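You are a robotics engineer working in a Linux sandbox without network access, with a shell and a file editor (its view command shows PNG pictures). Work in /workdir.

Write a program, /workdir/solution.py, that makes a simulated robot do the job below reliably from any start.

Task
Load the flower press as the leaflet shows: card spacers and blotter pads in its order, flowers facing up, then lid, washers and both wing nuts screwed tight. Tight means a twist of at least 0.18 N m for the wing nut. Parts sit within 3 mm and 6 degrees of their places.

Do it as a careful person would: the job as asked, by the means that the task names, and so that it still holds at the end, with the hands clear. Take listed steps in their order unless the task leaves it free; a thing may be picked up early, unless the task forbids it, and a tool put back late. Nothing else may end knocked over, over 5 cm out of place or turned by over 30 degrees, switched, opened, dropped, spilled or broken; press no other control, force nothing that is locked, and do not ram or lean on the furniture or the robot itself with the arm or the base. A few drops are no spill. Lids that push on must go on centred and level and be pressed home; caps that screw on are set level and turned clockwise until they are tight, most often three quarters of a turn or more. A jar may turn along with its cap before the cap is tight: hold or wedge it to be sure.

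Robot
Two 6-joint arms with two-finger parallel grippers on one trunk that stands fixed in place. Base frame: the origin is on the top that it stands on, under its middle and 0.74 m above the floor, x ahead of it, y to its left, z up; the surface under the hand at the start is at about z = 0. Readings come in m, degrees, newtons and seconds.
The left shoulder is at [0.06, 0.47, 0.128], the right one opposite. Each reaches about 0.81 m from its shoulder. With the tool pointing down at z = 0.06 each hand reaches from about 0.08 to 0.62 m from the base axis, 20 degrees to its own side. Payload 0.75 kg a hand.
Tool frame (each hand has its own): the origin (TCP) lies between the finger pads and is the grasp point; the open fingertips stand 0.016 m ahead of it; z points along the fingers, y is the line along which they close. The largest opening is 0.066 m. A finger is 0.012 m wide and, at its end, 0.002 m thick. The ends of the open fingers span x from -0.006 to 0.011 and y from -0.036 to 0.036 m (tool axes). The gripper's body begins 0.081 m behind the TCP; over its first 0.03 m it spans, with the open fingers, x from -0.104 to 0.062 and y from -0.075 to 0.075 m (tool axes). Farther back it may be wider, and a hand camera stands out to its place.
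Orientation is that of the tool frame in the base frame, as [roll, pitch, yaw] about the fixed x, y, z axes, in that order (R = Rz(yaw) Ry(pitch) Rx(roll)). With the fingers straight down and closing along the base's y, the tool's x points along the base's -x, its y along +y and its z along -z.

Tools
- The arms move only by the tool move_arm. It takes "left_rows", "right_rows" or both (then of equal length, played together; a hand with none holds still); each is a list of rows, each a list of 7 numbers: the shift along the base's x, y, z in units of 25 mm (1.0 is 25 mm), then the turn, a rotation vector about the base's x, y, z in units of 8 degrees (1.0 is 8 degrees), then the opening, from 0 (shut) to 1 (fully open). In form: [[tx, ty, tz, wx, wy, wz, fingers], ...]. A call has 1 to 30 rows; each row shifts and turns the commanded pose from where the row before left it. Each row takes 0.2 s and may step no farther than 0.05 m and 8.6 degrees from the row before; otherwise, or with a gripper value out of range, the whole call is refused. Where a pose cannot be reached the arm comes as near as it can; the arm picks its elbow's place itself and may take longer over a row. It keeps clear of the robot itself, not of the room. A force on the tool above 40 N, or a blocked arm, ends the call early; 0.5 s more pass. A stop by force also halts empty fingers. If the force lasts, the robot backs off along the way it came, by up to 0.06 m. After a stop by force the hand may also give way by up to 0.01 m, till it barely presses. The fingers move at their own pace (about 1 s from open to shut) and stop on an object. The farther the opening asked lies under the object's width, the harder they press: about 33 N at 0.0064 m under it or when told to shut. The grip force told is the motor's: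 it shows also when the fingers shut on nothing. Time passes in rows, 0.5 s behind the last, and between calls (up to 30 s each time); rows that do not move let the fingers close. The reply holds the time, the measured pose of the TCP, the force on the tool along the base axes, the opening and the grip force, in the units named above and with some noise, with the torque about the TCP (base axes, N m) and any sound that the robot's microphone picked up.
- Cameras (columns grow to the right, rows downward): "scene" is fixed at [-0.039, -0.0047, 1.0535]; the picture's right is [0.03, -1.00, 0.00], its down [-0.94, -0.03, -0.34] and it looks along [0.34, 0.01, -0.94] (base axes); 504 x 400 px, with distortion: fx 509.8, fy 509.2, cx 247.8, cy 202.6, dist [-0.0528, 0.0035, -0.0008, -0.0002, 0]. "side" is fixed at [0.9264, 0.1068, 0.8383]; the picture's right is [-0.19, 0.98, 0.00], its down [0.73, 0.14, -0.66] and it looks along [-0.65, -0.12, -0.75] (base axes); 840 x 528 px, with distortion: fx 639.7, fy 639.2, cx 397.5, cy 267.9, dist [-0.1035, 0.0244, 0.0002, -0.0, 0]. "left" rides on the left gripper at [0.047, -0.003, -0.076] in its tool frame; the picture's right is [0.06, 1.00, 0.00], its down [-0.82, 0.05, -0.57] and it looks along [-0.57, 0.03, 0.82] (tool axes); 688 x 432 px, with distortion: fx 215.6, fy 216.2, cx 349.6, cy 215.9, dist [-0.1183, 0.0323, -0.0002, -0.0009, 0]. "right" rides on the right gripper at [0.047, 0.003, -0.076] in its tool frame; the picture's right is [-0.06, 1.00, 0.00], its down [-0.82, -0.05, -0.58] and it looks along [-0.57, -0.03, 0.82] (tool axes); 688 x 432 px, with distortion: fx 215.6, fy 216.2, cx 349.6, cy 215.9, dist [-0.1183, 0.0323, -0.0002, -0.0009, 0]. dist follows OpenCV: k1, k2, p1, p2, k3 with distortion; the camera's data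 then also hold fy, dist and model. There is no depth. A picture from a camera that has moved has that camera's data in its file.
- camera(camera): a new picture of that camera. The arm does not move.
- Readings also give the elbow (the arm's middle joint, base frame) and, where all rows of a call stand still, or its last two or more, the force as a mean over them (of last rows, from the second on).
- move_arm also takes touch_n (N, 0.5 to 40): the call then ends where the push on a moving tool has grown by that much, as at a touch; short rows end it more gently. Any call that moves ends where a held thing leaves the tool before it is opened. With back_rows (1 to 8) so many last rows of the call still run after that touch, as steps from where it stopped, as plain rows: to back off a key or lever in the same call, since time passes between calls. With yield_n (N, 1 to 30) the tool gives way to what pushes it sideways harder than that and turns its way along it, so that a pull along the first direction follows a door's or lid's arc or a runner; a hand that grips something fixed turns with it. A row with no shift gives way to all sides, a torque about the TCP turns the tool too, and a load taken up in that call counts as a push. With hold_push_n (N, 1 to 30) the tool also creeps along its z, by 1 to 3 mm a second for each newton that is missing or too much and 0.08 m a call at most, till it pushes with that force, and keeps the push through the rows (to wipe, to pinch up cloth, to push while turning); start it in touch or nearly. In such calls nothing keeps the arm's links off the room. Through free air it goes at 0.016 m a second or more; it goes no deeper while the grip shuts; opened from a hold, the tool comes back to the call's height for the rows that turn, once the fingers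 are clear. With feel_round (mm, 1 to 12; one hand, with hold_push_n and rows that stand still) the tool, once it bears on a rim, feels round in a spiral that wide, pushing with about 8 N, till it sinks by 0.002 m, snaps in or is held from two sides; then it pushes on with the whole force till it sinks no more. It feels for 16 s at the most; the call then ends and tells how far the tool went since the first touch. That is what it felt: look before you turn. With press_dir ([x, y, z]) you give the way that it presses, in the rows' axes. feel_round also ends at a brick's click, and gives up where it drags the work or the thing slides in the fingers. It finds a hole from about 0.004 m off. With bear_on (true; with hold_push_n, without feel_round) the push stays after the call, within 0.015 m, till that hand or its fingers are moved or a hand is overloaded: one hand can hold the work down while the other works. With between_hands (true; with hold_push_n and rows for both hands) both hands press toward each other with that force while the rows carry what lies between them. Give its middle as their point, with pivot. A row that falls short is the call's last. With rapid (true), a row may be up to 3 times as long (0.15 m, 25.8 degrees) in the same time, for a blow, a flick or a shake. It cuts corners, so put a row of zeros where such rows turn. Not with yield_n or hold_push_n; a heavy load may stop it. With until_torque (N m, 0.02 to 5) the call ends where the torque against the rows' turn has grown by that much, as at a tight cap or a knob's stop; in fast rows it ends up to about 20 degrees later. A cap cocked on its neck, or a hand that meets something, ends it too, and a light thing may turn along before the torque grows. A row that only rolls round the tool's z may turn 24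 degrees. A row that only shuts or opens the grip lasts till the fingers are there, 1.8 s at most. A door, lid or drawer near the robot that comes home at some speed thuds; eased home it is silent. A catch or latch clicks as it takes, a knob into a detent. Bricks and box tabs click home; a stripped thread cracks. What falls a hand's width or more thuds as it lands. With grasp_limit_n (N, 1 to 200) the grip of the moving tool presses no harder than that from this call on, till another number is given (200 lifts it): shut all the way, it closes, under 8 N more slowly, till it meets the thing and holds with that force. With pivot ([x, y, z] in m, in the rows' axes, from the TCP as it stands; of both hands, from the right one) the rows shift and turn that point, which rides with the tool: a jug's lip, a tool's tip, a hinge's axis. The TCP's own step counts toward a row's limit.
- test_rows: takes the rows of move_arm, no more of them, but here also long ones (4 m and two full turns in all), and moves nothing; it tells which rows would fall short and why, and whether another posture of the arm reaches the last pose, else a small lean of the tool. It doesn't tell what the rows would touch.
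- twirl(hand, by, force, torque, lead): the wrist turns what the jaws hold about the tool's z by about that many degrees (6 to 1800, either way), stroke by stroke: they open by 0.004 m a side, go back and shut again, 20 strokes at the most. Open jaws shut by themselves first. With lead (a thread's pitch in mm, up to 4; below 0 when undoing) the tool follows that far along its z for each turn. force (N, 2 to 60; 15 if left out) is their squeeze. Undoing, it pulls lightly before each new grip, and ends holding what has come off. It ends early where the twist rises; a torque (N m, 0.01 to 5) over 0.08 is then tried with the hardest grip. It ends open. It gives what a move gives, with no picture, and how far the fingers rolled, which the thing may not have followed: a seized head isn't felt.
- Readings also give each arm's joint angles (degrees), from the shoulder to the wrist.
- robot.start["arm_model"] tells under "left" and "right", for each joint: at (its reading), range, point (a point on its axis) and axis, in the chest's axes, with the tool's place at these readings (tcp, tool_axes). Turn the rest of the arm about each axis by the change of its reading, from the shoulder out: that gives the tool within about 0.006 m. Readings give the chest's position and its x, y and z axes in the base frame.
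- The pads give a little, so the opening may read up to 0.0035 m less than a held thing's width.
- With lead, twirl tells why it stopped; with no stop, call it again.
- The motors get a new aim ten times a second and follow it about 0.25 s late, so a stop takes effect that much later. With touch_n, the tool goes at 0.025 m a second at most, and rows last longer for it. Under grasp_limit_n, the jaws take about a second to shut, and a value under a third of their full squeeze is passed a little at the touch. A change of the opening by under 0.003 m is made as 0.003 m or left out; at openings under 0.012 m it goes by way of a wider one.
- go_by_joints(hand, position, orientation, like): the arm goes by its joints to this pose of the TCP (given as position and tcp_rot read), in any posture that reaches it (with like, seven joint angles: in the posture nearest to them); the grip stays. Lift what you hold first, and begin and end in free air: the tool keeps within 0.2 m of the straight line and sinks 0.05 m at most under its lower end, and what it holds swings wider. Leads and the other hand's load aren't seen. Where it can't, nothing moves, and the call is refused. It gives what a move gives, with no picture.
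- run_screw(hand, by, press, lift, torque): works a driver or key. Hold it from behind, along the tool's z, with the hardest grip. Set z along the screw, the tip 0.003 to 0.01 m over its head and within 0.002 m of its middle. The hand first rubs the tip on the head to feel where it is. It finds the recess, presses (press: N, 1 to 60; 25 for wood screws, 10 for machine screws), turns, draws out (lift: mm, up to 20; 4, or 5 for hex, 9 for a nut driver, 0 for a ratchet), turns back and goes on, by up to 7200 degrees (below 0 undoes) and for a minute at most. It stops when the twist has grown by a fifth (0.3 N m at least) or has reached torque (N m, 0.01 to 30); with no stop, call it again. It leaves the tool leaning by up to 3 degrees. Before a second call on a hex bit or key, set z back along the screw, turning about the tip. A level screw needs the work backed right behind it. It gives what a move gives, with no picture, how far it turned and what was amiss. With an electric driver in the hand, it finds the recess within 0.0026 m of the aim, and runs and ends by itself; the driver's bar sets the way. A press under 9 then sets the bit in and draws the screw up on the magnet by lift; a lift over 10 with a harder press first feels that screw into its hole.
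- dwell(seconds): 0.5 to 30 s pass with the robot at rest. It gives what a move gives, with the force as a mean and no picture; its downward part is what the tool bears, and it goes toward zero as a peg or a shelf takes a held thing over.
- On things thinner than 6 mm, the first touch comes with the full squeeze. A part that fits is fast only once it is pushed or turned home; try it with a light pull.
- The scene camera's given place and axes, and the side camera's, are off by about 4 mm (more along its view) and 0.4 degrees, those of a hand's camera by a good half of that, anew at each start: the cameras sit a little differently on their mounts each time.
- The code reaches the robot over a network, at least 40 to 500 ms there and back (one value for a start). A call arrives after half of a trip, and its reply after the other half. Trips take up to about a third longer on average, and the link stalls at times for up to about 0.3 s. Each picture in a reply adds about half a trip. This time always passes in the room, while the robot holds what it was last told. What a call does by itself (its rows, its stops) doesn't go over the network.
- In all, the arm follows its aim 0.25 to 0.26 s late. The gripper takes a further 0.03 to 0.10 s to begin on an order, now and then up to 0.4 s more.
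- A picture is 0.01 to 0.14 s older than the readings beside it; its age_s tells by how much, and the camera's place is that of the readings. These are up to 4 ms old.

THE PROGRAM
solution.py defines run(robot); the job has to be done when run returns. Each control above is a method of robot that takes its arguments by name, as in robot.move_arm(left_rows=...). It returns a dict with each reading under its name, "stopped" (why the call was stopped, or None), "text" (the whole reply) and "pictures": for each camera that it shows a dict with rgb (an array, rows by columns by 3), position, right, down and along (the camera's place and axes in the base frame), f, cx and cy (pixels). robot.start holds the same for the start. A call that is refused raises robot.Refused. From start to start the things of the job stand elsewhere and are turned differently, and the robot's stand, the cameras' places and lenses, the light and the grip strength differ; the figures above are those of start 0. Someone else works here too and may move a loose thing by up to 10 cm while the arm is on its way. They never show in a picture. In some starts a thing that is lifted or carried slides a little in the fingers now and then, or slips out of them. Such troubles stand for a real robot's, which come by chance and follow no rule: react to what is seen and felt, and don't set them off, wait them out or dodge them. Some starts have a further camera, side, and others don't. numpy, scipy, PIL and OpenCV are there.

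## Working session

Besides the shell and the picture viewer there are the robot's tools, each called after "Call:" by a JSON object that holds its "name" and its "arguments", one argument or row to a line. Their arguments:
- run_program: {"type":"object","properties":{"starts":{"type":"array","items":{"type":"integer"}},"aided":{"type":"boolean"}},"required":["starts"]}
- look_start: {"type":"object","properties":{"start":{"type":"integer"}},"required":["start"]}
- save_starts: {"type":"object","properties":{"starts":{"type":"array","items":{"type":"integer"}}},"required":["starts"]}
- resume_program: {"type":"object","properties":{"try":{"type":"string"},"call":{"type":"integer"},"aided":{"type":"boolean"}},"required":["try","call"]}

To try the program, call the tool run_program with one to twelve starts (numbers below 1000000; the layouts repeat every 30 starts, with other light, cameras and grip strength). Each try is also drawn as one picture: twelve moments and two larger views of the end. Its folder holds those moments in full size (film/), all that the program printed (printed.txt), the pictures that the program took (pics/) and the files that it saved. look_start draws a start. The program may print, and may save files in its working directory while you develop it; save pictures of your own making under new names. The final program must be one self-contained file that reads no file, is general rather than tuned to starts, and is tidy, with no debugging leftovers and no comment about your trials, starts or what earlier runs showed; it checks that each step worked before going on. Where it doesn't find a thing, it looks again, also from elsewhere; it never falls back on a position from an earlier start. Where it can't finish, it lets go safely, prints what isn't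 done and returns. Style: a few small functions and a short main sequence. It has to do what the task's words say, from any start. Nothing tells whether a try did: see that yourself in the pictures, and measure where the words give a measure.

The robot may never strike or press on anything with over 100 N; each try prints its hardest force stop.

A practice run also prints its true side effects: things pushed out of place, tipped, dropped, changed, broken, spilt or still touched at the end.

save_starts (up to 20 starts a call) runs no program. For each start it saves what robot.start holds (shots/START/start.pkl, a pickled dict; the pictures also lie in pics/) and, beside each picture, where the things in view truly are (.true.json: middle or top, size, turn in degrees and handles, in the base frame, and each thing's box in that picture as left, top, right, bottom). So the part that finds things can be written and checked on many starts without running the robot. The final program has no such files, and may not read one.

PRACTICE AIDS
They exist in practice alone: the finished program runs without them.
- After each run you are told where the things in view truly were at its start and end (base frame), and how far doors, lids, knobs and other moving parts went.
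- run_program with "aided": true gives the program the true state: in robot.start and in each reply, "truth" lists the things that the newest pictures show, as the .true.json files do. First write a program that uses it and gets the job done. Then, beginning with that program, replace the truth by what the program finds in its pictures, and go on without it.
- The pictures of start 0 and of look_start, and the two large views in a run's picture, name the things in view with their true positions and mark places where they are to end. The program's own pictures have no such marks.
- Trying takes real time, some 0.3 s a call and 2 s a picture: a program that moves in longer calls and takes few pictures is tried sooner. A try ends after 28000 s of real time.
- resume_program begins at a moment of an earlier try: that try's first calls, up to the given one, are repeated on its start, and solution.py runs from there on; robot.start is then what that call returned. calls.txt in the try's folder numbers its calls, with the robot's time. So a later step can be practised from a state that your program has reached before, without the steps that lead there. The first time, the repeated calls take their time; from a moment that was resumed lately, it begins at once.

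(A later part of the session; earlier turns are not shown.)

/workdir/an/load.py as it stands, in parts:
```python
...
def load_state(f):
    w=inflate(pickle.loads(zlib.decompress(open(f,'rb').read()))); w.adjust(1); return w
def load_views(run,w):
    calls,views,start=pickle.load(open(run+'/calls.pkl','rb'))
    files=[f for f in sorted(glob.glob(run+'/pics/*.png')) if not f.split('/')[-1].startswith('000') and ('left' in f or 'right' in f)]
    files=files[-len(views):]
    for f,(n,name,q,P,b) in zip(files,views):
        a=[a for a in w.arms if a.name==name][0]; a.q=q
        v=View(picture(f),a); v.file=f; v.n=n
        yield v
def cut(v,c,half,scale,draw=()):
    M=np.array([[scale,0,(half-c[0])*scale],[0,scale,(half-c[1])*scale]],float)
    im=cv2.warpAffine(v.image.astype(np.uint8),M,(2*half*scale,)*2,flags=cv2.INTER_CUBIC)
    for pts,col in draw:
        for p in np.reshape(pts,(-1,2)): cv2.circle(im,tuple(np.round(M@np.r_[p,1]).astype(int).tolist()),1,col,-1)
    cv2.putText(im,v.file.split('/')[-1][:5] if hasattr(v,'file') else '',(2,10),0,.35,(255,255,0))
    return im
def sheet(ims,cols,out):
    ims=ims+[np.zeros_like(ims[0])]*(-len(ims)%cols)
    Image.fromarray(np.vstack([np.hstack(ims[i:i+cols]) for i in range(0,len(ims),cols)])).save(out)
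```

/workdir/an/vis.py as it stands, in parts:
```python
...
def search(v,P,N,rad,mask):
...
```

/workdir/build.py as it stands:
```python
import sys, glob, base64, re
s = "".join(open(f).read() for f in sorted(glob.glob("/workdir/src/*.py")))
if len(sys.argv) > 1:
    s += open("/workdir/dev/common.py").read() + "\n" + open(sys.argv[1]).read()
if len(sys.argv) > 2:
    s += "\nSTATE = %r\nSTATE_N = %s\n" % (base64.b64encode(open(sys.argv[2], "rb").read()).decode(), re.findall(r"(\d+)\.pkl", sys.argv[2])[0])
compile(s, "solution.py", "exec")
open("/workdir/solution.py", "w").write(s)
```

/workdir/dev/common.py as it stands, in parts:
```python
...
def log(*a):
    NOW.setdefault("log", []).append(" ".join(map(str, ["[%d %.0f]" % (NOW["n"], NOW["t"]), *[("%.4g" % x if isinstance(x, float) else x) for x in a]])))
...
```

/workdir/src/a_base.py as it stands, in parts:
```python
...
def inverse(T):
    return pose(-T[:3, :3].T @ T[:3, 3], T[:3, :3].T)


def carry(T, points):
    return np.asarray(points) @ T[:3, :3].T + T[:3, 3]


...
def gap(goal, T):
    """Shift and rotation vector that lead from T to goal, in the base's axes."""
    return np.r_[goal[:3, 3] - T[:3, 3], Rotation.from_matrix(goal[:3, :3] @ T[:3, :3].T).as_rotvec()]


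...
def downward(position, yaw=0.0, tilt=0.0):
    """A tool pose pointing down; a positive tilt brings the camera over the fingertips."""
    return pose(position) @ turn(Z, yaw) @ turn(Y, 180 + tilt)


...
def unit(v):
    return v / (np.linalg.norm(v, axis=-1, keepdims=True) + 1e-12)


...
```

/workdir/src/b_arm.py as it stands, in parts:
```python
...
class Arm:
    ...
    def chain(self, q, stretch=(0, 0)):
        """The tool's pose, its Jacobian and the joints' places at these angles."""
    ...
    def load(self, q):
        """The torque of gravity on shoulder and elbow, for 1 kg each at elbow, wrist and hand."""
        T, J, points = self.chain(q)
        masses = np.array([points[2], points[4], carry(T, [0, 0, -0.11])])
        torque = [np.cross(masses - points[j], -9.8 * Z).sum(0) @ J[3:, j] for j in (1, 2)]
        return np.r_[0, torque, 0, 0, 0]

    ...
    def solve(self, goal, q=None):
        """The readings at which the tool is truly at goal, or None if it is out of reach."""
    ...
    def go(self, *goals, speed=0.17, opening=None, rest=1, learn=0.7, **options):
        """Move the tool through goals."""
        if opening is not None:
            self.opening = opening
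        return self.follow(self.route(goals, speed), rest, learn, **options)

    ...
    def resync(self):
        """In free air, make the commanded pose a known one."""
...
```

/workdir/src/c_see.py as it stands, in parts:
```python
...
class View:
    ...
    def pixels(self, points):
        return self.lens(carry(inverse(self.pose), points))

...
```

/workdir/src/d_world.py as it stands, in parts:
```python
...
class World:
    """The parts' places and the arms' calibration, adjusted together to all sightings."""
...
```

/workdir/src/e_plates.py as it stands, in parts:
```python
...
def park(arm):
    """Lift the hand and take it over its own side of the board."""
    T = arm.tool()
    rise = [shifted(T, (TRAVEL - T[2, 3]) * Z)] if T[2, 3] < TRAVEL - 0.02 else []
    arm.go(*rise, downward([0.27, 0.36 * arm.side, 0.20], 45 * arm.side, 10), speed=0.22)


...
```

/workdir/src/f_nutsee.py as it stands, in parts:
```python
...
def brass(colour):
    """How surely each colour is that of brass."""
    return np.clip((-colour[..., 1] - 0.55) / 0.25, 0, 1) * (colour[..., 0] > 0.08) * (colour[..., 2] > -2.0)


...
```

```bash
cd /workdir; cut -c1-230 runs/014_start2/log.txt; ls runs/014_start2/pics | grep png | tail -30 | tr '\n' ' '
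```

```text
[391 634] nuts [array([281.66, -84.88,  19.  ]), array([ 205.26, -403.28,    7.  ])]
[394 640] nuts [array([281.66, -84.88,  19.  ]), array([ 207.53, -401.95,    7.  ])]
[394 640] nut [ 205.38 -402.04   10.79] tilt 60.11 axis -158.3 roll -36.18 fit 0.644
[394 640] grasp yaw -3.156 lean 0 opening 0.03894
[397 644] nuts [array([281.66, -84.88,  19.  ]), array([ 203.95, -405.12,    7.  ])]
[397 644] nut [ 205.5  -403.21    4.83] tilt 108.3 axis 159.4 roll 4.446 fit 0.6701
[397 644] grasp yaw -2.024 lean 0 opening 0.04229
[400 649] nuts [array([281.66, -84.88,  19.  ]), array([ 202.78, -406.3 ,    7.  ])]
[400 649] nut [ 204.46 -404.7     4.93] tilt 104.9 axis 147 roll -2.876 fit 0.7778
[400 649] grasp yaw -12.25 lean 0 opening 0.04222
[404 656] gripped nut 0.0298 [-0.18  0.67 -0.27 -0.4  -0.43  2.21] [-2.5 -0.3 14.5]
[407 660] in hand 0 0.93 [   2.71    0.47    1.96  -11.96 -138.71   40.18]
[407 660] truth [{'name': 'wing nut', 'centre': [0.285, -0.086, 0.017], 'size': [0.034, 0.015, 0.019], 'yaw': 96.0, 'tilt': 115, 'foot_top_z': [0.007, 0.028]}, {'name': 'wing nut', 'centre': [0.201, -0.406, 0.115], 'size': [0.034,
[407 660] set down [ 177.82 -200.      0.  ] lean 0.6494 nut 104.1 [ 68.16   4.04 129.67  -1.94  45.78 -50.41]
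[410 668] in hand 0 0.9047 [  0.57  -0.04   0.01  -3.24 -31.16  11.23]
[413 675] down [-0.13 -0.57  0.15 -0.62  1.34 -0.01] [ 0.3 -0.8  0.6] 103.9
[418 686] nuts [array([ 177.66, -199.61,    7.  ]), array([279.9 , -86.52,  19.  ])]
[418 686] nut [ 178.43 -199.95    7.75] tilt 101.9 axis -90.55 roll -18.95 fit 0.7573
[418 686] grasp yaw -86.39 lean 12.55 opening 0.04224
[421 694] nuts [array([279.9 , -86.52,  19.  ]), array([ 178.37, -199.28,    7.  ])]
[421 694] nut [ 178.57 -200.26    6.96] tilt 99.44 axis -90.71 roll -16.85 fit 0.8208
[421 694] grasp yaw -87.82 lean 9.621 opening 0.04219
[424 698] nuts [array([279.9 , -86.52,  19.  ]), array([ 178.32, -199.09,    7.  ])]
[424 698] nut [ 178.58 -200.42    6.45] tilt 99.42 axis -90.58 roll -15 fit 0.8576
[424 698] grasp yaw -88.03 lean 9.425 opening 0.04219
[428 705] gripped nut 0.0322 [ 1.16 -0.19 -0.09  1.27  0.24 -3.75] [-2.8 -3.5 15.2]
[431 709] in hand 0 0.8912 [  0.01  -0.27   0.31 -23.46   1.7    6.02]
[431 709] truth [{'name': 'wing nut', 'centre': [0.285, -0.086, 0.017], 'size': [0.034, 0.015, 0.019], 'yaw': 96.0, 'tilt': 115, 'foot_top_z': [0.007, 0.028]}, {'name': 'wing nut', 'centre': [0.179, -0.202, 0.115], 'size': [0.034,
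[431 709] set down [327.32 -80.    71.2 ] lean 79 nut 10.07 [  77.86   22.78  125.63 -115.63   62.95  151.74]
[434 713] in hand 0 0.8975 [  0.66  -0.03   0.4   -2.58 -55.9    1.11]
[445 750] down [  140.34    78.44    41.26  -554.33 -1197.78  1123.76] [ 0.2 -1.5 -0.1] 80.45
[451 759] nuts [array([279.9 , -86.52,  19.  ]), array([ 178.77, -166.33,    7.  ])]
[457 766] nuts [array([279.9 , -86.52,  19.  ])]
436_left.png 441_right.png 444_right.png 447_right.png 450_right.png 457_right.png 461_right.png 469_right.png 472_right.png 475_right.png 483_right.png 486_right.png 504_right.png 510_right.png 
```

```bash
cd /workdir; cat > an/calls.py <<'E'
import pickle,sys,numpy as np
np.set_printoptions(precision=3,suppress=True,linewidth=200)
calls,_,_=pickle.load(open(sys.argv[1]+'/calls.pkl','rb'))
n0=int(sys.argv[2]); a,b=int(sys.argv[3]),int(sys.argv[4]); h=sys.argv[5]
for i,(n,k,r) in enumerate(calls):
    if a<=i+n0+1<=b:
        print(i+n0+1,n,len(k.get(h+'_rows',[])),r.get('time'),r.get(h+'_position'),r.get(h+'_joint angles'),r.get(h+'_width'),r.get(h+'_force'),r.get(h+'_torque'),r['stopped'])
        if len(sys.argv)>6: print('    ',[l for l in r['text'].splitlines() if not l.startswith(('left','right','time','chest'))])
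E
python3 an/calls.py runs/014_start2 387 431 447 right t | cut -c1-600
```

```text
431 camera 0 None None None None None None None
     ['taken']
432 move_arm 29 711.9 [0.2191, -0.1687, 0.1417] [76.4, -3.8, 0.0, 115.0, -26.9, 67.7, 150.1] 0.0322 [-0.7, -2.5, -0.5] [0.07, 0.05, -0.03] None
     []
433 dwell 0 713.2 [0.2191, -0.1683, 0.1417] [76.4, -3.7, 0.0, 114.9, -27.0, 67.8, 150.0] 0.0322 [0.5, -1.7, -0.4] [0.05, 0.01, -0.02] None
     []
434 camera 0 None None None None None None None
     ['taken']
435 move_arm 30 720.2 [0.1965, -0.1797, 0.0511] [76.5, 2.6, 0.0, 125.5, -24.0, 52.9, 162.8] 0.0322 [0.1, -2.5, 0.0] [0.01, 0.01, -0.04] None
     []
436 move_arm 30 723.0 [0.1237, -0.2481, 0.0254] [53.7, -13.2, 0.0, 152.7, 40.9, 37.8, 142.2] 0.0322 [0.4, 1.8, -1.3] [-0.06, 0.03, 0.05] None
     []
437 move_arm 11 726.0 [0.1365, -0.2365, 0.0264] [59.0, -9.9, 0.0, 146.2, 25.9, 39.0, 149.1] 0.0322 [-0.4, -1.7, -1.0] [0.03, 0.0, -0.02] None
     []
438 move_arm 30 727.5 [0.1241, -0.2453, 0.0223] [54.7, -11.6, 0.0, 151.7, 39.7, 37.5, 141.6] 0.0322 [0.5, 1.9, -0.8] [0.02, -0.04, -0.03] None
     []
439 move_arm 30 732.1 [0.1841, -0.1716, 0.0453] [76.5, 2.2, 0.0, 126.4, -19.7, 48.9, 153.2] 0.0322 [0.4, -1.4, 0.4] [-0.03, 0.04, -0.01] None
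     []
440 move_arm 30 734.7 [0.1166, -0.236, 0.0185] [55.9, -8.5, 0.0, 150.3, 43.0, 38.3, 128.7] 0.0322 [1.3, 2.3, -1.3] [-0.03, 0.02, 0.0] None
     []
441 move_arm 12 738.0 [0.1302, -0.2238, 0.0207] [60.9, -6.0, 0.0, 143.7, 27.3, 39.7, 134.8] 0.0322 [-0.5, -1.4, -0.2] [0.0, 0.01, -0.02] None
     []
442 move_arm 30 739.9 [0.1199, -0.2321, 0.0182] [55.2, -7.2, 0.0, 149.3, 43.9, 38.9, 124.7] 0.0322 [2.8, 1.3, 6.6] [0.04, -0.16, -0.03] None
     []
443 move_arm 30 745.9 [0.1788, -0.1594, 0.0466] [76.4, 5.8, 0.0, 120.7, -15.1, 54.8, 145.3] 0.0322 [-0.2, -2.4, 1.2] [0.07, 0.03, -0.03] None
     []
444 move_arm 30 746.9 [0.1789, -0.1592, 0.0467] [76.4, 5.9, 0.0, 120.6, -15.1, 54.8, 145.3] 0.0322 [-0.6, -3.0, 0.1] [-0.01, 0.03, -0.01] None
     []
445 move_arm 10 749.7 [0.1804, -0.1586, 0.0473] [76.5, 5.9, 0.0, 120.6, -15.8, 54.7, 145.2] 0.0322 [0.2, -1.5, -0.1] [-0.01, -0.02, -0.08] None
     []
446 move_arm 2 751.1 [0.1808, -0.1579, 0.0476] [76.6, 5.9, 0.0, 120.5, -16.2, 54.6, 145.2] 0.0442 [-0.1, -1.6, 1.1] [0.01, 0.04, -0.06] None
     []
447 move_arm 22 754.0 [0.1035, -0.2373, 0.0333] [48.0, -5.6, 0.0, 149.5, 52.1, 51.7, 120.5] 0.0442 [0.3, 1.4, -0.5] [-0.02, -0.05, 0.0] None
     []
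```

```bash
cd /workdir; python3 - <<'E'
import pickle,numpy as np
calls,_,_=pickle.load(open('runs/014_start2/calls.pkl','rb'))
for i in (430,432,435,436):
    n,k,r=calls[i-388]
    print(i,r['text'][:900]); print(r.keys())
np.set_printoptions(precision=2,suppress=True)
print(np.array(calls[432-388][1]['right_rows']))
E
```

```text
430 time: 708.7
left_position: [0.2701, 0.3577, 0.2]
left_tcp_rot: [-178.2, -10.6, -135.8]
left_force: [-0.2, -0.9, 0.2]
left_mean force: [0.23, -0.11, 0.32]
left_torque: [0.02, -0.01, 0.01]
left_width: 0.0398
left_gripper_force: 0.0
left_joint angles: [19.5, -21.0, 0.0, 117.4, 10.4, 86.8, 63.0]
left_elbow: [0.0111, 0.4871, 0.4288]
right_position: [0.1804, -0.2073, 0.124]
right_tcp_rot: [177.5, -8.9, 93.0]
right_force: [0.3, -0.2, -0.8]
right_mean force: [0.44, -0.09, -1.67]
right_torque: [0.03, -0.01, 0.01]
right_width: 0.0322
right_gripper_force: 33.4
right_joint angles: [63.9, -15.2, 0.0, 127.1, 2.5, 59.0, 149.9]
right_elbow: [0.0509, -0.489, 0.4332]
chest position: [0.0001, -0.0001, 0.1279]
chest axes: [[1.0, 0.0, 0.0], [0.0, 1.0, 0.0], [0.0, 0.0, 1.0]]
dict_keys(['stopped', 'text', 'time', 'left_position', 'left_tcp_rot', 'left_force', 'left_mean force', 'left_torque', 'left_width', 'left_gripper_force', 'left_joint angles', 'left_elbow', 'right_position', 'right_tcp_rot', 'right_force', 'right_mean force', 'right_torque', 'right_width', 'right_gripper_force', 'right_joint angles', 'right_elbow', 'chest position', 'chest axes', 'truth'])
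432 time: 711.9
left_position: [0.2701, 0.3577, 0.2]
left_tcp_rot: [-178.1, -10.6, -135.8]
left_force: [-1.3, -0.7, -1.0]
left_torque: [-0.01, -0.01, 0.0]
left_width: 0.0398
left_gripper_force: 0.0
left_joint angles: [19.5, -21.0, 0.0, 117.4, 10.4, 86.8, 63.0]
left_elbow: [0.0111, 0.4871, 0.4288]
right_position: [0.2191, -0.1687, 0.1417]
right_tcp_rot: [158.5, 13.1, 113.9]
right_force: [-0.7, -2.5, -0.5]
right_torque: [0.07, 0.05, -0.03]
right_width: 0.0322
right_gripper_force: 33.2
right_joint angles: [76.4, -3.8, 0.0, 115.0, -26.9, 67.7, 150.1]
right_elbow: [0.069, -0.432, 0.4312]
right hand out of reach, approached as far as the arm can: row 8 (row 8: the arm would meet the robot's body; short by 0.005 m and 3.0 degrees)
right joints allow a turn about the tool's z of: [20.0, -320.0]
chest position: [0.0001, -0.0001, 0.1279]
chest axes: [[1.0, 0.0, 0.0], [0.0, 1.0, 0.0], [0.0, 0.0, 1.0]]
dict_keys(['stopped', 'text', 'time', 'left_position', 'left_tcp_rot', 'left_force', 'left_torque', 'left_width', 'left_gripper_force', 'left_joint angles', 'left_elbow', 'right_position', 'right_tcp_rot', 'right_force', 'right_torque', 'right_width', 'right_gripper_force', 'right_joint angles', 'right_elbow', 'right hand out of reach, approached as far as the arm can', "right joints allow a turn about the tool's z of", 'chest position', 'chest axes', 'truth'])
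435 time: 720.2
left_position: [0.2699, 0.3574, 0.2001]
left_tcp_rot: [-178.1, -10.6, -135.8]
left_force: [-0.1, -0.5, 0.1]
left_torque: [-0.01, 0.01, -0.01]
left_width: 0.0398
left_gripper_force: 0.0
left_joint angles: [19.5, -21.0, 0.0, 117.4, 10.4, 86.8, 63.0]
left_elbow: [0.0111, 0.4871, 0.4288]
right_position: [0.1965, -0.1797, 0.0511]
right_tcp_rot: [163.1, 8.7, 107.1]
right_force: [0.1, -2.5, 0.0]
right_torque: [0.01, 0.01, -0.04]
right_width: 0.0322
right_gripper_force: 33.0
right_joint angles: [76.5, 2.6, 0.0, 125.5, -24.0, 52.9, 162.8]
right_elbow: [0.0769, -0.3991, 0.425]
right hand out of reach, approached as far as the arm can: row 24 (row 24: the arm would meet the robot's body; short by 0.003 m and 2.0 degrees)
right joints allow a turn about the tool's z of: [10.0, -160.0]
chest position: [0.0001, -0.0001, 0.1279]
chest axes: [[1.0, 0.0, 0.0], [0.0, 1.0, 0.0], [0.0, 0.0, 1.0]
dict_keys(['stopped', 'text', 'time', 'left_position', 'left_tcp_rot', 'left_force', 'left_torque', 'left_width', 'left_gripper_force', 'left_joint angles', 'left_elbow', 'right_position', 'right_tcp_rot', 'right_force', 'right_torque', 'right_width', 'right_gripper_force', 'right_joint angles', 'right_elbow', 'right hand out of reach, approached as far as the arm can', "right joints allow a turn about the tool's z of", 'chest position', 'chest axes', 'truth'])
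436 time: 723.0
left_position: [0.2699, 0.3574, 0.2001]
left_tcp_rot: [-178.1, -10.6, -135.8]
left_force: [-0.4, -0.5, -0.1]
left_torque: [0.01, -0.01, 0.04]
left_width: 0.0398
left_gripper_force: 0.1
left_joint angles: [19.5, -21.0, 0.0, 117.4, 10.4, 86.8, 63.0]
left_elbow: [0.0111, 0.4871, 0.4288]
right_position: [0.1237, -0.2481, 0.0254]
right_tcp_rot: [-157.0, -11.4, 56.9]
right_force: [0.4, 1.8, -1.3]
right_torque: [-0.06, 0.03, 0.05]
right_width: 0.0322
right_gripper_force: 32.9
right_joint angles: [53.7, -13.2, 0.0, 152.7, 40.9, 37.8, 142.2]
right_elbow: [0.0541, -0.4781, 0.4341]
right hand out of reach, approached as far as the arm can: row 9 (row 9: the arm would meet the robot's body; short by 0.007 m and 4.0 degrees)
right joints allow a turn about the tool's z of: [30.0, 0.0]
chest position: [0.0001, -0.0001, 0.1279]
chest axes: [[1.0, 0.0, 0.0], [0.0, 1.0, 0.0], [0.0, 0.0, 1.0]]
dict_keys(['stopped', 'text', 'time', 'left_position', 'left_tcp_rot', 'left_force', 'left_torque', 'left_width', 'left_gripper_force', 'left_joint angles', 'left_elbow', 'right_position', 'right_tcp_rot', 'right_force', 'right_torque', 'right_width', 'right_gripper_force', 'right_joint angles', 'right_elbow', 'right hand out of reach, approached as far as the arm can', "right joints allow a turn about the tool's z of", 'chest position', 'chest axes', 'truth'])
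[[ 0.2   0.21 -0.   -0.34 -0.41  0.36  0.  ]
 [ 0.2   0.21 -0.   -0.34 -0.41  0.36  0.  ]
 [ 0.21  0.22  0.11 -0.29 -0.42  0.38  0.  ]
 [ 0.21  0.22  0.11 -0.29 -0.42  0.38  0.  ]
 [ 0.2   0.21  0.11 -0.28 -0.41  0.36  0.  ]
 [ 0.2   0.21  0.11 -0.28 -0.41  0.36  0.  ]
 [ 0.2   0.21  0.1  -0.28 -0.4   0.36  0.  ]
 [ 0.2   0.21  0.1  -0.28 -0.4   0.36  0.  ]
 [ 0.19  0.2   0.1  -0.27 -0.38  0.36  0.  ]
 [ 0.19  0.2   0.1  -0.27 -0.38  0.36  0.  ]
 [ 0.18  0.19  0.09 -0.27 -0.37  0.36  0.  ]
 [ 0.18  0.19  0.09 -0.27 -0.37  0.36  0.  ]
 [ 0.16  0.14  0.02 -0.28 -0.34  0.36  0.  ]
 [ 0.16  0.14  0.02 -0.28 -0.34  0.36  0.  ]
 [ 0.16  0.18  0.08 -0.24 -0.33  0.34  0.  ]
 [ 0.16  0.18  0.08 -0.24 -0.33  0.34  0.  ]
 [ 0.3   0.33  0.14 -0.45 -0.63  0.66  0.  ]
 [ 0.38  0.25  0.13 -0.42 -0.58  0.57  0.  ]
 [ 0.26  0.28  0.11 -0.39 -0.54  0.58  0.  ]
 [ 0.23  0.25  0.1  -0.35 -0.49  0.53  0.  ]
 [ 0.21  0.23  0.08 -0.31 -0.44  0.48  0.  ]
 [ 0.18  0.2   0.07 -0.27 -0.39  0.43  0.  ]
 [ 0.16  0.17  0.06 -0.23 -0.33  0.37  0.  ]
 [ 0.13  0.14  0.05 -0.15 -0.26  0.3   0.  ]
 [ 0.1   0.11  0.03 -0.13 -0.21  0.24  0.  ]
 [ 0.07  0.08  0.02 -0.1  -0.15  0.17  0.  ]
 [ 0.04  0.05  0.01 -0.06 -0.09  0.1   0.  ]
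 [ 0.01  0.02  0.   -0.02 -0.03  0.03  0.  ]
 [ 0.    0.    0.    0.    0.    0.    0.  ]]
```

```bash
cd /workdir; python3 - <<'E'
import pickle,numpy as np,glob
for f in sorted(glob.glob('runs/*/calls.pkl')):
    try: calls=pickle.load(open(f,'rb'))[0]
    except Exception as e: continue
    mx={'left':0,'right':0}
    for i,(n,k,r) in enumerate(calls):
        for h in mx:
            if h+'_joint angles' in r: mx[h]=max(mx[h],r[h+'_joint angles'][0])
        for key in r:
            if 'reach' in key and '014' not in f:
                h=key.split()[0]; print('   ',i+1,h,r[h+'_position'],r[h+'_joint angles'],r[h+'_elbow'],r[key][:90])
    print(f,mx)
E
```

```text
runs/007_start0/calls.pkl {'left': 61.4, 'right': 61.7}
runs/008_start0/calls.pkl {'left': 40.5, 'right': 56.1}
runs/008_start1/calls.pkl {'left': 51.1, 'right': 56.3}
runs/009_start2/calls.pkl {'left': 52.2, 'right': 55.8}
runs/010_start0/calls.pkl {'left': 61.4, 'right': 62.4}
runs/010_start2/calls.pkl {'left': 61.1, 'right': 62.2}
runs/010_start5/calls.pkl {'left': 60.9, 'right': 62.4}
runs/011_start0/calls.pkl {'left': 60.7, 'right': 61.8}
runs/011_start2/calls.pkl {'left': 64.3, 'right': 58.1}
runs/011_start5/calls.pkl {'left': 65.1, 'right': 58.4}
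runs/012_start0/calls.pkl {'left': 76.6, 'right': 60.4}
runs/012_start14/calls.pkl {'left': 62.4, 'right': 71.5}
    93 left [0.1617, 0.1097, 0.0393] [76.5, 6.5, 0.0, 121.8, -6.9, 38.6, 30.8] [0.082, 0.379, 0.4188] row 6 (row 6: the arm would meet the robot's body; short by 0.001 m and 3.0 degrees)
    96 left [0.1788, 0.0941, 0.0346] [76.4, 15.3, 0.0, 109.2, -9.7, 53.3, 101.2] [0.0919, 0.3371, 0.4022] row 27 (row 27: the arm would meet the robot's body; short by 0.001 m and 5.0 degrees)
runs/012_start15/calls.pkl {'left': 76.6, 'right': 76.6}
runs/012_start21/calls.pkl {'left': 69.6, 'right': 59.6}
    65 left [0.1572, 0.084, 0.0382] [76.4, 11.0, 0.0, 115.2, -1.5, 42.2, 23.7] [0.087, 0.357, 0.4111] row 5 (row 5: the arm would meet the robot's body; short by 0.002 m and 5.0 degrees)
    68 left [0.1673, 0.0659, 0.0386] [76.5, 18.5, 0.0, 102.8, -3.4, 55.9, 86.3] [0.0951, 0.3219, 0.394] row 26 (row 26: the arm would meet the robot's body; short by 0.001 m and 3.0 degrees)
    69 left [0.1673, 0.0658, 0.0387] [76.5, 18.5, 0.0, 102.7, -3.5, 55.9, 86.3] [0.0951, 0.3219, 0.394] row 1 (row 1: the arm would meet the robot's body; short by 0.001 m and 3.0 degrees)
    76 left [0.1591, 0.0177, 0.0939] [70.2, 55.0, 0.0, 36.8, 21.5, 125.4, -83.7] [0.1551, 0.2071, 0.2511] row 11 (row 11: joint 5 at its end (1 is at the shoulder); short by 0.003 m and 3.0 degree
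    79 left [0.1592, 0.0179, 0.0935] [70.2, 55.1, 0.0, 36.8, 21.4, 125.4, -85.5] [0.1549, 0.2062, 0.251] row 1 (row 1: joint 5 at its end (1 is at the shoulder); short by 0.001 m and 6.0 degrees)
    95 left [0.1515, 0.0193, 0.0357] [74.7, 54.4, 0.0, 46.7, 9.8, 114.0, -118.1] [0.134, 0.2011, 0.254] row 9 (row 9: the arm would meet the robot's body; short by 0.001 m and 4.0 degrees)
    98 left [0.1515, 0.0193, 0.0357] [74.7, 54.4, 0.0, 46.7, 9.6, 114.0, -118.2] [0.1332, 0.2009, 0.2541] row 1 (row 1: the arm would meet the robot's body; short by 0.001 m and 8.0 degrees)
    99 left [0.1347, 0.0106, 0.0282] [76.5, 20.8, 0.0, 103.9, 15.6, 40.0, -72.7] [0.0979, 0.312, 0.3869] row 14 (row 14: the arm would meet the robot's body; short by 0.001 m and 3.0 degrees)
    102 left [0.1264, 0.0135, 0.0249] [76.5, 26.2, 0.0, 94.0, 14.5, 56.5, -104.6] [0.1029, 0.289, 0.3711] row 5 (row 5: the arm would meet the robot's body; short by 0.002 m and 5.0 degrees)
    103 left [0.1264, 0.0133, 0.025] [76.5, 26.3, 0.0, 93.9, 14.5, 56.5, -104.6] [0.1029, 0.289, 0.3711] row 1 (row 1: the arm would meet the robot's body; short by 0.002 m and 7.0 degrees)
    106 left [0.1264, 0.0127, 0.0251] [76.6, 26.3, 0.0, 93.8, 14.5, 56.5, -104.6] [0.1029, 0.289, 0.3711] row 1 (row 1: the arm would meet the robot's body; short by 0.004 m and 8.0 degrees)
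    107 left [0.1262, 0.0117, 0.0255] [76.6, 26.3, 0.0, 93.8, 14.5, 56.2, -104.6] [0.1029, 0.289, 0.3711] row 1 (row 1: the arm would meet the robot's body; short by 0.004 m and 6.0 degrees)
runs/012_start28/calls.pkl {'left': 76.6, 'right': 57.0}
runs/012_start5/calls.pkl {'left': 64.4, 'right': 76.7}
runs/013_start2/calls.pkl {'left': 58.4, 'right': 50.8}
runs/014_start2/calls.pkl {'left': 19.6, 'right': 76.6}
```

```bash
cd /workdir; cat > dev/t6.py <<'E'
def rows_for(arm, qs):
    rows, last = [], arm.command
    for q in qs:
        T = arm.chain(q)[0]; s = gap(T, last)
        rows.append(np.r_[s[:3] / 0.025, np.degrees(s[3:]) / 8, 0.6].tolist()); last = T
    return rows
def probe(robot, arm, qs, label):
    import re
    q0 = arm.q
    lead = [q0 + k * (qs[0] - q0) for k in np.linspace(0, 1, 11)[1:-1]]
    allq = (lead + list(qs))[:30]
    try:
        r = robot.test_rows(**{arm.name + "_rows": rows_for(arm, allq)})
    except robot.Refused as e:
        log(label, "refused", str(e)[:200]); return
    m = re.search(r"row (\d+)", r["text"])
    if m:
        q = allq[int(m[1]) - 1]
        log(label, int(m[1]), np.degrees(q), arm.chain(q)[0][:3, 3] * 1e3, r["text"][:150].replace("\n", " | "))
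    else: log(label, "ok", np.degrees(allq[-1]), r["text"][:60])
def main(robot):
    world = World(robot)
    for arm in world.arms: arm.resync()
    park(world.arms[0])
    arm = world.arms[1]
    arm.go(downward([0.3, -0.25, 0.15]))
    R = np.radians
    for j2, j3 in ((0, 110), (20, 90), (45, 50), (-15, 135)):
        probe(robot, arm, [R([a, j2, j3, 0, 180 - j2 - j3, 40]) for a in np.arange(66, 87)], "j1 up %d" % j2)
    probe(robot, arm, [R([a, 0, 110, 0, 70, 0]) for a in np.arange(0, -105, -5)], "j1 down")
    def line(a, b, yaw, tilt):
        qs, q = [], None
        for k in np.linspace(0, 1, 21):
            T = downward(np.array(a) + k * (np.array(b) - a), yaw, tilt)
            lim = arm.limits; arm.limits = np.array([[-9, 9]] * 6); q = arm.solve(T, q); arm.limits = lim
            if q is None: break
            qs.append(q)
        return qs
    for yaw in (-120, -60, 0, 45, 90, 135, 180):
        for tilt in (0, 20):
            qs = line([0.29, -0.37, 0.02], [0.13, -0.44, 0.02], yaw, tilt)
            if qs: probe(robot, arm, qs, "foot yaw %d tilt %d" % (yaw, tilt))
    for yaw, tilt in ((180, 0), (180, -20), (0, 20), (90, 0), (0, 0)):
        qs = line([0.24, -0.03, 0.02], [0.10, -0.03, 0.02], yaw, tilt)
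        if qs: probe(robot, arm, qs, "mast yaw %d tilt %d" % (yaw, tilt))
    for yaw in (45, 60, 90, 120):
        for x in (0.28, 0.33):
            qs = line([x, -0.03, 0.18], [x, -0.03, 0.08], yaw, -79)
            if qs: probe(robot, arm, qs, "tipped yaw %d x %.2f" % (yaw, x))
E
python3 build.py dev/t6.py
```

```text
(no output)
```

Call:
{"name": "run_program", "arguments": {
  "starts": [2]
}}

```text
start 2: the program ran to its end; ended at 20 s after 36 calls; force stops 0; side effects: none; picture: runs/015_start2/film.png
truly, at the start (base frame, m): card spacer middle [0.342, 0.235, 0.022], turned -90.0 degrees; blotter pad middle [0.419, -0.345, 0.022], turned -90.0 degrees; card spacer middle [0.265, -0.345, 0.022], turned -90.0 degrees; blotter pad middle [0.265, 0.235, 0.022], turned -90.0 degrees; card spacer middle [0.496, 0.235, 0.022], turned -90.0 degrees; blotter pad middle [0.42, -0.055, 0.022], turned -90.0 degrees; card spacer middle [0.342, -0.345, 0.022], turned -90.0 degrees; blotter pad middle [0.419, 0.235, 0.022], turned -90.0 degrees; card spacer middle [0.496, -0.345, 0.022], turned -90.0 degrees; press lid middle [0.498, -0.055, 0.025], turned -90.0 degrees; nylon washer middle [0.41, 0.092, 0.022], turned -90.0 degrees; nylon washer middle [0.41, -0.202, 0.022], turned -90.0 degrees; wing nut middle [0.285, -0.086, 0.017], turned 96.0 degrees; wing nut middle [0.206, -0.405, 0.006], turned -121.0 degrees; press base middle [0.33, -0.055, 0.049], turned -90.0 degrees; flower press board middle [0.38, -0.055, 0.01], turned -90.0 degrees
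truly, at the end (base frame, m): card spacer middle [0.342, 0.235, 0.022], turned -90.0 degrees; blotter pad middle [0.419, -0.345, 0.022], turned -90.0 degrees; card spacer middle [0.265, -0.345, 0.022], turned -90.0 degrees; blotter pad middle [0.265, 0.235, 0.022], turned -90.0 degrees; card spacer middle [0.496, 0.235, 0.022], turned -90.0 degrees; blotter pad middle [0.42, -0.055, 0.022], turned -90.0 degrees; card spacer middle [0.342, -0.345, 0.022], turned -90.0 degrees; blotter pad middle [0.419, 0.235, 0.022], turned -90.0 degrees; card spacer middle [0.496, -0.345, 0.022], turned -90.0 degrees; press lid middle [0.498, -0.055, 0.025], turned -90.0 degrees; nylon washer middle [0.41, 0.092, 0.022], turned -90.0 degrees; nylon washer middle [0.41, -0.202, 0.022], turned -90.0 degrees; wing nut middle [0.285, -0.086, 0.017], turned 96.0 degrees; wing nut middle [0.206, -0.405, 0.006], turned -121.0 degrees; press base middle [0.33, -0.055, 0.049], turned -90.0 degrees; flower press board middle [0.38, -0.055, 0.01], turned -90.0 degrees
```

```bash
cd /workdir; cut -c1-290 runs/015_start2/log.txt
```

```text
[5 8] j1 up 0 22 [ 78.   0. 110.   0.  70.  40.] [ 131.14 -135.99  125.6 ] right hand would fall short: row 22, 23, 24, 25, 26, 27, 28, 29, 30 (row 22: the arm would meet the robot's body; short by 0.006 m and 1.0 degrees; no
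[6 8] j1 up 20 22 [78. 20. 90.  0. 70. 40.] [151.72 -39.13  87.15] right hand would fall short: row 22, 23, 24, 25, 26, 27, 28, 29, 30 (row 22: the arm would meet the robot's body; short by 0.008 m and 1.0 degrees; no
[7 8] j1 up 45 22 [78. 45. 50.  0. 85. 40.] [175.13  71.04  72.09] right hand would fall short: row 22, 23, 24, 25, 26, 27, 28, 29, 30 (row 22: the arm would meet the robot's body; short by 0.009 m and 1.0 degrees; no
[8 8] j1 up -15 22 [ 78. -15. 135.   0.  60.  40.] [ 109.98 -235.54   83.4 ] right hand would fall short: row 22, 23, 24, 25, 26, 27, 28, 29, 30 (row 22: the arm would meet the robot's body; short by 0.004 m and 1.0 degrees; no
[9 8] j1 down 24 [-70.   0. 110.   0.  70.   0.] [ 177.02 -791.08  125.6 ] right hand would fall short: row 24, 25, 26, 27, 28, 29, 30 (row 24: the arm would meet the robot's body; short by 0.026 m and 4.0 degrees; no clear p
[10 8] foot yaw -120 tilt 0 20 [ 23.46 -20.84 155.2    0.04  45.6  143.39] [ 210. -405.   20.] right hand would fall short: row 20, 21, 22, 23, 24, 25, 26, 27, 28, 29, 30 (row 20: the arm would meet the robot's body; short by 0.007 m and 0.0 deg
[11 8] foot yaw -120 tilt 20 15 [  8.55 -19.34 157.38  29.73  32.71 104.59] [ 250.  -387.5   20. ] right hand would fall short: row 15, 16, 17, 18, 19, 20, 21, 22, 23, 24, 25, 26, 27, 28, 29, 30 (row 15: the arm would meet the robot's body; short by
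[12 8] foot yaw -60 tilt 0 19 [ 23.46 -18.89 153.68   0.06  45.22  83.37] [ 218.  -401.5   20. ] right hand would fall short: row 19, 20, 21, 22, 23, 24, 25, 26, 27, 28, 29, 30 (row 19: the arm would meet the robot's body; short by 0.006 m and 0.0
[13 8] foot yaw -60 tilt 20 19 [  2.79 -12.16 151.06  22.51  52.77  47.19] [ 218.  -401.5   20. ] right hand would fall short: row 19, 20, 21, 22, 23, 24, 25, 26, 27, 28, 29, 30 (row 19: the arm would meet the robot's body; short by 0.004 m and 0.0
[14 8] foot yaw 0 tilt 0 22 [ 23.42 -25.01 158.18   0.03  46.86  23.36] [ 194. -412.   20.] right hand would fall short: row 22, 23, 24, 25, 26, 27, 28, 29, 30 (row 22: the arm would meet the robot's body; short by 0.003 m and 0.0 degrees; no
[15 8] foot yaw 0 tilt 20 25 [ 14.93 -13.67 152.5    5.81  60.71  11.17] [ 170.  -422.5   20. ] right hand would fall short: row 25, 26, 27, 28, 29, 30 (row 25: the arm would meet the robot's body; short by 0.009 m and 0.0 degrees; no clear postu
[16 8] foot yaw 45 tilt 0 22 [ 23.42 -25.   158.18  -0.02  46.87 -21.61] [ 194. -412.   20.] right hand would fall short: row 22, 23, 24, 25, 26, 27, 28, 29, 30 (row 22: the arm would meet the robot's body; short by 0.008 m and 0.0 degrees; no
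[17 8] foot yaw 45 tilt 20 24 [ 30.86 -11.89 150.79  -5.51  60.69 -10.66] [ 178. -419.   20.] right hand would fall short: row 24, 25, 26, 27, 28, 29, 30 (row 24: the arm would meet the robot's body; short by 0.009 m and 0.0 degrees; no clear p
[18 8] foot yaw 90 tilt 0 19 [ 23.46 -18.89 153.67  -0.06  45.23 -66.55] [ 218.  -401.5   20. ] right hand would fall short: row 19, 20, 21, 22, 23, 24, 25, 26, 27, 28, 29, 30 (row 19: the arm would meet the robot's body; short by 0.01 m and 0.0 
[19 8] foot yaw 90 tilt 20 20 [ 41.65 -10.58 149.47 -17.98  56.07 -36.35] [ 210. -405.   20.] right hand would fall short: row 20, 21, 22, 23, 24, 25, 26, 27, 28, 29, 30 (row 20: the arm would meet the robot's body; short by 0.012 m and 0.0 deg
[20 8] foot yaw 135 tilt 0 19 [  23.46  -18.89  153.67   -0.06   45.2  -111.54] [ 218.  -401.5   20. ] right hand would fall short: row 19, 20, 21, 22, 23, 24, 25, 26, 27, 28, 29, 30 (row 19: the arm would meet the robot's body; short by 0.01 m and 0.0 
[21 8] foot yaw 135 tilt 20 17 [ 44.59 -15.28 153.96 -28.99  44.99 -69.08] [ 234.  -394.5   20. ] right hand would fall short: row 17, 18, 19, 20, 21, 22, 23, 24, 25, 26, 27, 28, 29, 30 (row 17: the arm would meet the robot's body; short by 0.01 m 
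[22 8] foot yaw 180 tilt 0 22 [  23.44  -25.    158.17   -0.02   46.78 -156.59] [ 194. -412.   20.] right hand would fall short: row 22, 23, 24, 25, 26, 27, 28, 29, 30 (row 22: the arm would meet the robot's body; short by 0.01 m and 0.0 degrees; no 
[23 8] foot yaw 180 tilt 20 12 [  32.58  -16.02  154.62  -24.52   26.41 -126.84] [ 274. -377.   20.] right hand would fall short: row 12, 13, 14, 15, 16, 17, 18, 19, 20, 21, 22, 23, 24, 25, 26, 27, 28, 29, 30 (row 12: the arm would meet the robot's bo
[24 8] mast yaw 180 tilt 0 22 [  77.7    27.08   92.52   -0.05   60.38 -102.32] [156. -30.  20.] right hand would fall short: row 22, 23, 24, 25, 26, 27, 28, 29, 30 (row 22: the arm would meet the robot's body; short by 0.007 m and 0.0 degrees; no
[25 8] mast yaw 180 tilt -20 ok [  76.18   28.69   92.39   21.37   65.45 -113.95] every row is in reach
[26 8] mast yaw 0 tilt 20 ok [76.18 28.68 92.4  21.46 65.48 66.02] every row is in reach
[27 8] mast yaw 90 tilt 0 22 [ 77.69  27.08  92.53  -0.01  60.43 -12.35] [156. -30.  20.] right hand would fall short: row 22, 23, 24, 25, 26, 27, 28, 29, 30 (row 22: the arm would meet the robot's body; short by 0.007 m and 0.0 degrees; no
[28 8] mast yaw 0 tilt 0 22 [77.7  27.08 92.54  0.05 60.39 77.63] [156. -30.  20.] right hand would fall short: row 22, 23, 24, 25, 26, 27, 28, 29, 30 (row 22: the arm would meet the robot's body; short by 0.007 m and 0.0 degrees; no
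[29 8] tipped yaw 45 x 0.28 ok [  74.93   22.53  129.16 -143.34   55.1   163.19] every row is in reach
[30 8] tipped yaw 45 x 0.33 ok [  66.49   24.22  125.47 -152.54   51.21  166.24] every row is in reach
[31 8] tipped yaw 60 x 0.28 ok [ 65.71  20.98 132.6    7.06 -52.7   -3.24] every row is in reach
[32 8] tipped yaw 60 x 0.33 ok [ 57.53  23.36 127.37  -3.17 -49.72   1.53] every row is in reach
[33 8] tipped yaw 90 x 0.28 ok [  47.99   24.19  125.55  129.08   57.79 -156.56] every row is in reach
[34 8] tipped yaw 90 x 0.33 ok [  42.13   27.98  117.4   120.74   57.88 -150.21] every row is in reach
[35 8] tipped yaw 120 x 0.28 ok [  40.37   34.25  104.16   90.3    74.89 -137.49] every row is in reach
[36 8] tipped yaw 120 x 0.33 ok [  36.3    39.4    93.42   86.06   77.92 -131.84] every row is in reach
```

```bash
cd /workdir; cat > an/foot.py <<'E'
__name__='x'
exec(open('/workdir/an/load.py').read())
import re
w=load_state('runs/013_start2/state_washers_387.pkl'); arm=w.arms[1]
L=[l for l in open('runs/015_start2/log.txt') if 'foot' in l]
Q=[np.radians([float(x) for x in re.search(r'\d+ \[([^\]]*)\] \[',l.split('tilt')[1])[1].split()]) for l in L]
sh=[float(re.search(r'short by ([\d.]+)',l)[1]) if 'short by 0' in l else .005 for l in L]
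for l,q,s in zip(L,Q,sh):
    T,J,P=arm.chain(q); I=inverse(T)
    print(l[10:30],s,'shoulder in tool',(carry(I,P[1])*1e3).round(),'elbow dir',(unit(P[2]-P[1])@T[:3,:3]).round(2),'foot',(carry(I,P[1]*[1,1,0])*1e3).round(),'j3',np.degrees(q[2]).round())
print(arm.chain(np.radians([0,0,90,0,90,0]))[2])
E
python3 an/foot.py
```

```text
t yaw -120 tilt 0 20 0.007 shoulder in tool [-131.  -97. -108.] elbow dir [-0.13 -0.1  -0.99] foot [-131.  -97.   20.] j3 155.0
t yaw -120 tilt 20 1 0.005 shoulder in tool [-120. -123. -158.] elbow dir [ 0.26 -0.11 -0.96] foot [-163. -123.  -38.] j3 157.0
t yaw -60 tilt 0 19  0.006 shoulder in tool [  20. -171. -108.] elbow dir [ 0.02 -0.13 -0.99] foot [  20. -171.   20.] j3 154.0
t yaw -60 tilt 20 19 0.004 shoulder in tool [  55. -171.  -95.] elbow dir [ 0.35 -0.01 -0.94] foot [  12. -171.   25.] j3 151.0
t yaw 0 tilt 0 22 [  0.003 shoulder in tool [ 134.  -58. -108.] elbow dir [ 0.22 -0.09 -0.97] foot [134. -58.  20.] j3 158.0
t yaw 0 tilt 20 25 [ 0.009 shoulder in tool [140. -48. -64.] elbow dir [ 0.38 -0.01 -0.92] foot [ 96. -48.  56.] j3 152.0
t yaw 45 tilt 0 22 [ 0.008 shoulder in tool [ 136.   54. -108.] elbow dir [ 0.22  0.09 -0.97] foot [136.  54.  20.] j3 158.0
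t yaw 45 tilt 20 24  0.009 shoulder in tool [149.  47. -61.] elbow dir [ 0.35  0.   -0.94] foot [105.  47.  60.] j3 151.0
t yaw 90 tilt 0 19 [ 0.01 shoulder in tool [  69.  158. -108.] elbow dir [ 0.05  0.12 -0.99] foot [ 69. 158.  20.] j3 154.0
t yaw 90 tilt 20 20  0.012 shoulder in tool [ 98. 150. -79.] elbow dir [ 0.34 -0.01 -0.94] foot [ 54. 150.  41.] j3 149.0
t yaw 135 tilt 0 19  0.01 shoulder in tool [ -63.  160. -108.] elbow dir [-0.05  0.12 -0.99] foot [-63. 160.  20.] j3 154.0
t yaw 135 tilt 20 17 0.01 shoulder in tool [ -28.  176. -125.] elbow dir [ 0.34  0.07 -0.94] foot [-72. 176.  -5.] j3 154.0
t yaw 180 tilt 0 22  0.01 shoulder in tool [-134.   58. -108.] elbow dir [-0.22  0.09 -0.97] foot [-134.   58.   20.] j3 158.0
t yaw 180 tilt 20 12 0.005 shoulder in tool [-164.   93. -175.] elbow dir [ 0.27  0.05 -0.96] foot [-208.   93.  -54.] j3 155.0
[[ 0.06 -0.47  0.08]
 [ 0.06 -0.47  0.13]
 [ 0.12 -0.47  0.43]
 [ 0.32 -0.47  0.43]
 [ 0.42 -0.47  0.43]
 [ 0.42 -0.47  0.32]]
```

```bash
cd /workdir; cat > an/nutfit.py <<'E'
__name__='x'
exec(open('/workdir/an/load.py').read())
run='runs/014_start2'
w=load_state(glob.glob(run+'/state_nut*')[0])
vs=list(load_views(run,w))
ims=[];ims2=[]
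for v in vs:
    if v.n in (394,397,400,418,421):
        c=np.array([.2045,-.4047,.006]) if v.n<410 else np.array([.1786,-.2004,.006])
        ims.append(cut(v,v.pixels(c),44,3))
        v.image=np.dstack([brass(v.colour)*255,brass(v.colour)*255,v.hidden*120]); ims2.append(cut(v,v.pixels(c),44,3))
sheet(ims+ims2,5,'v/a.png')
E
python3 an/nutfit.py
```

```text
(no output)
```

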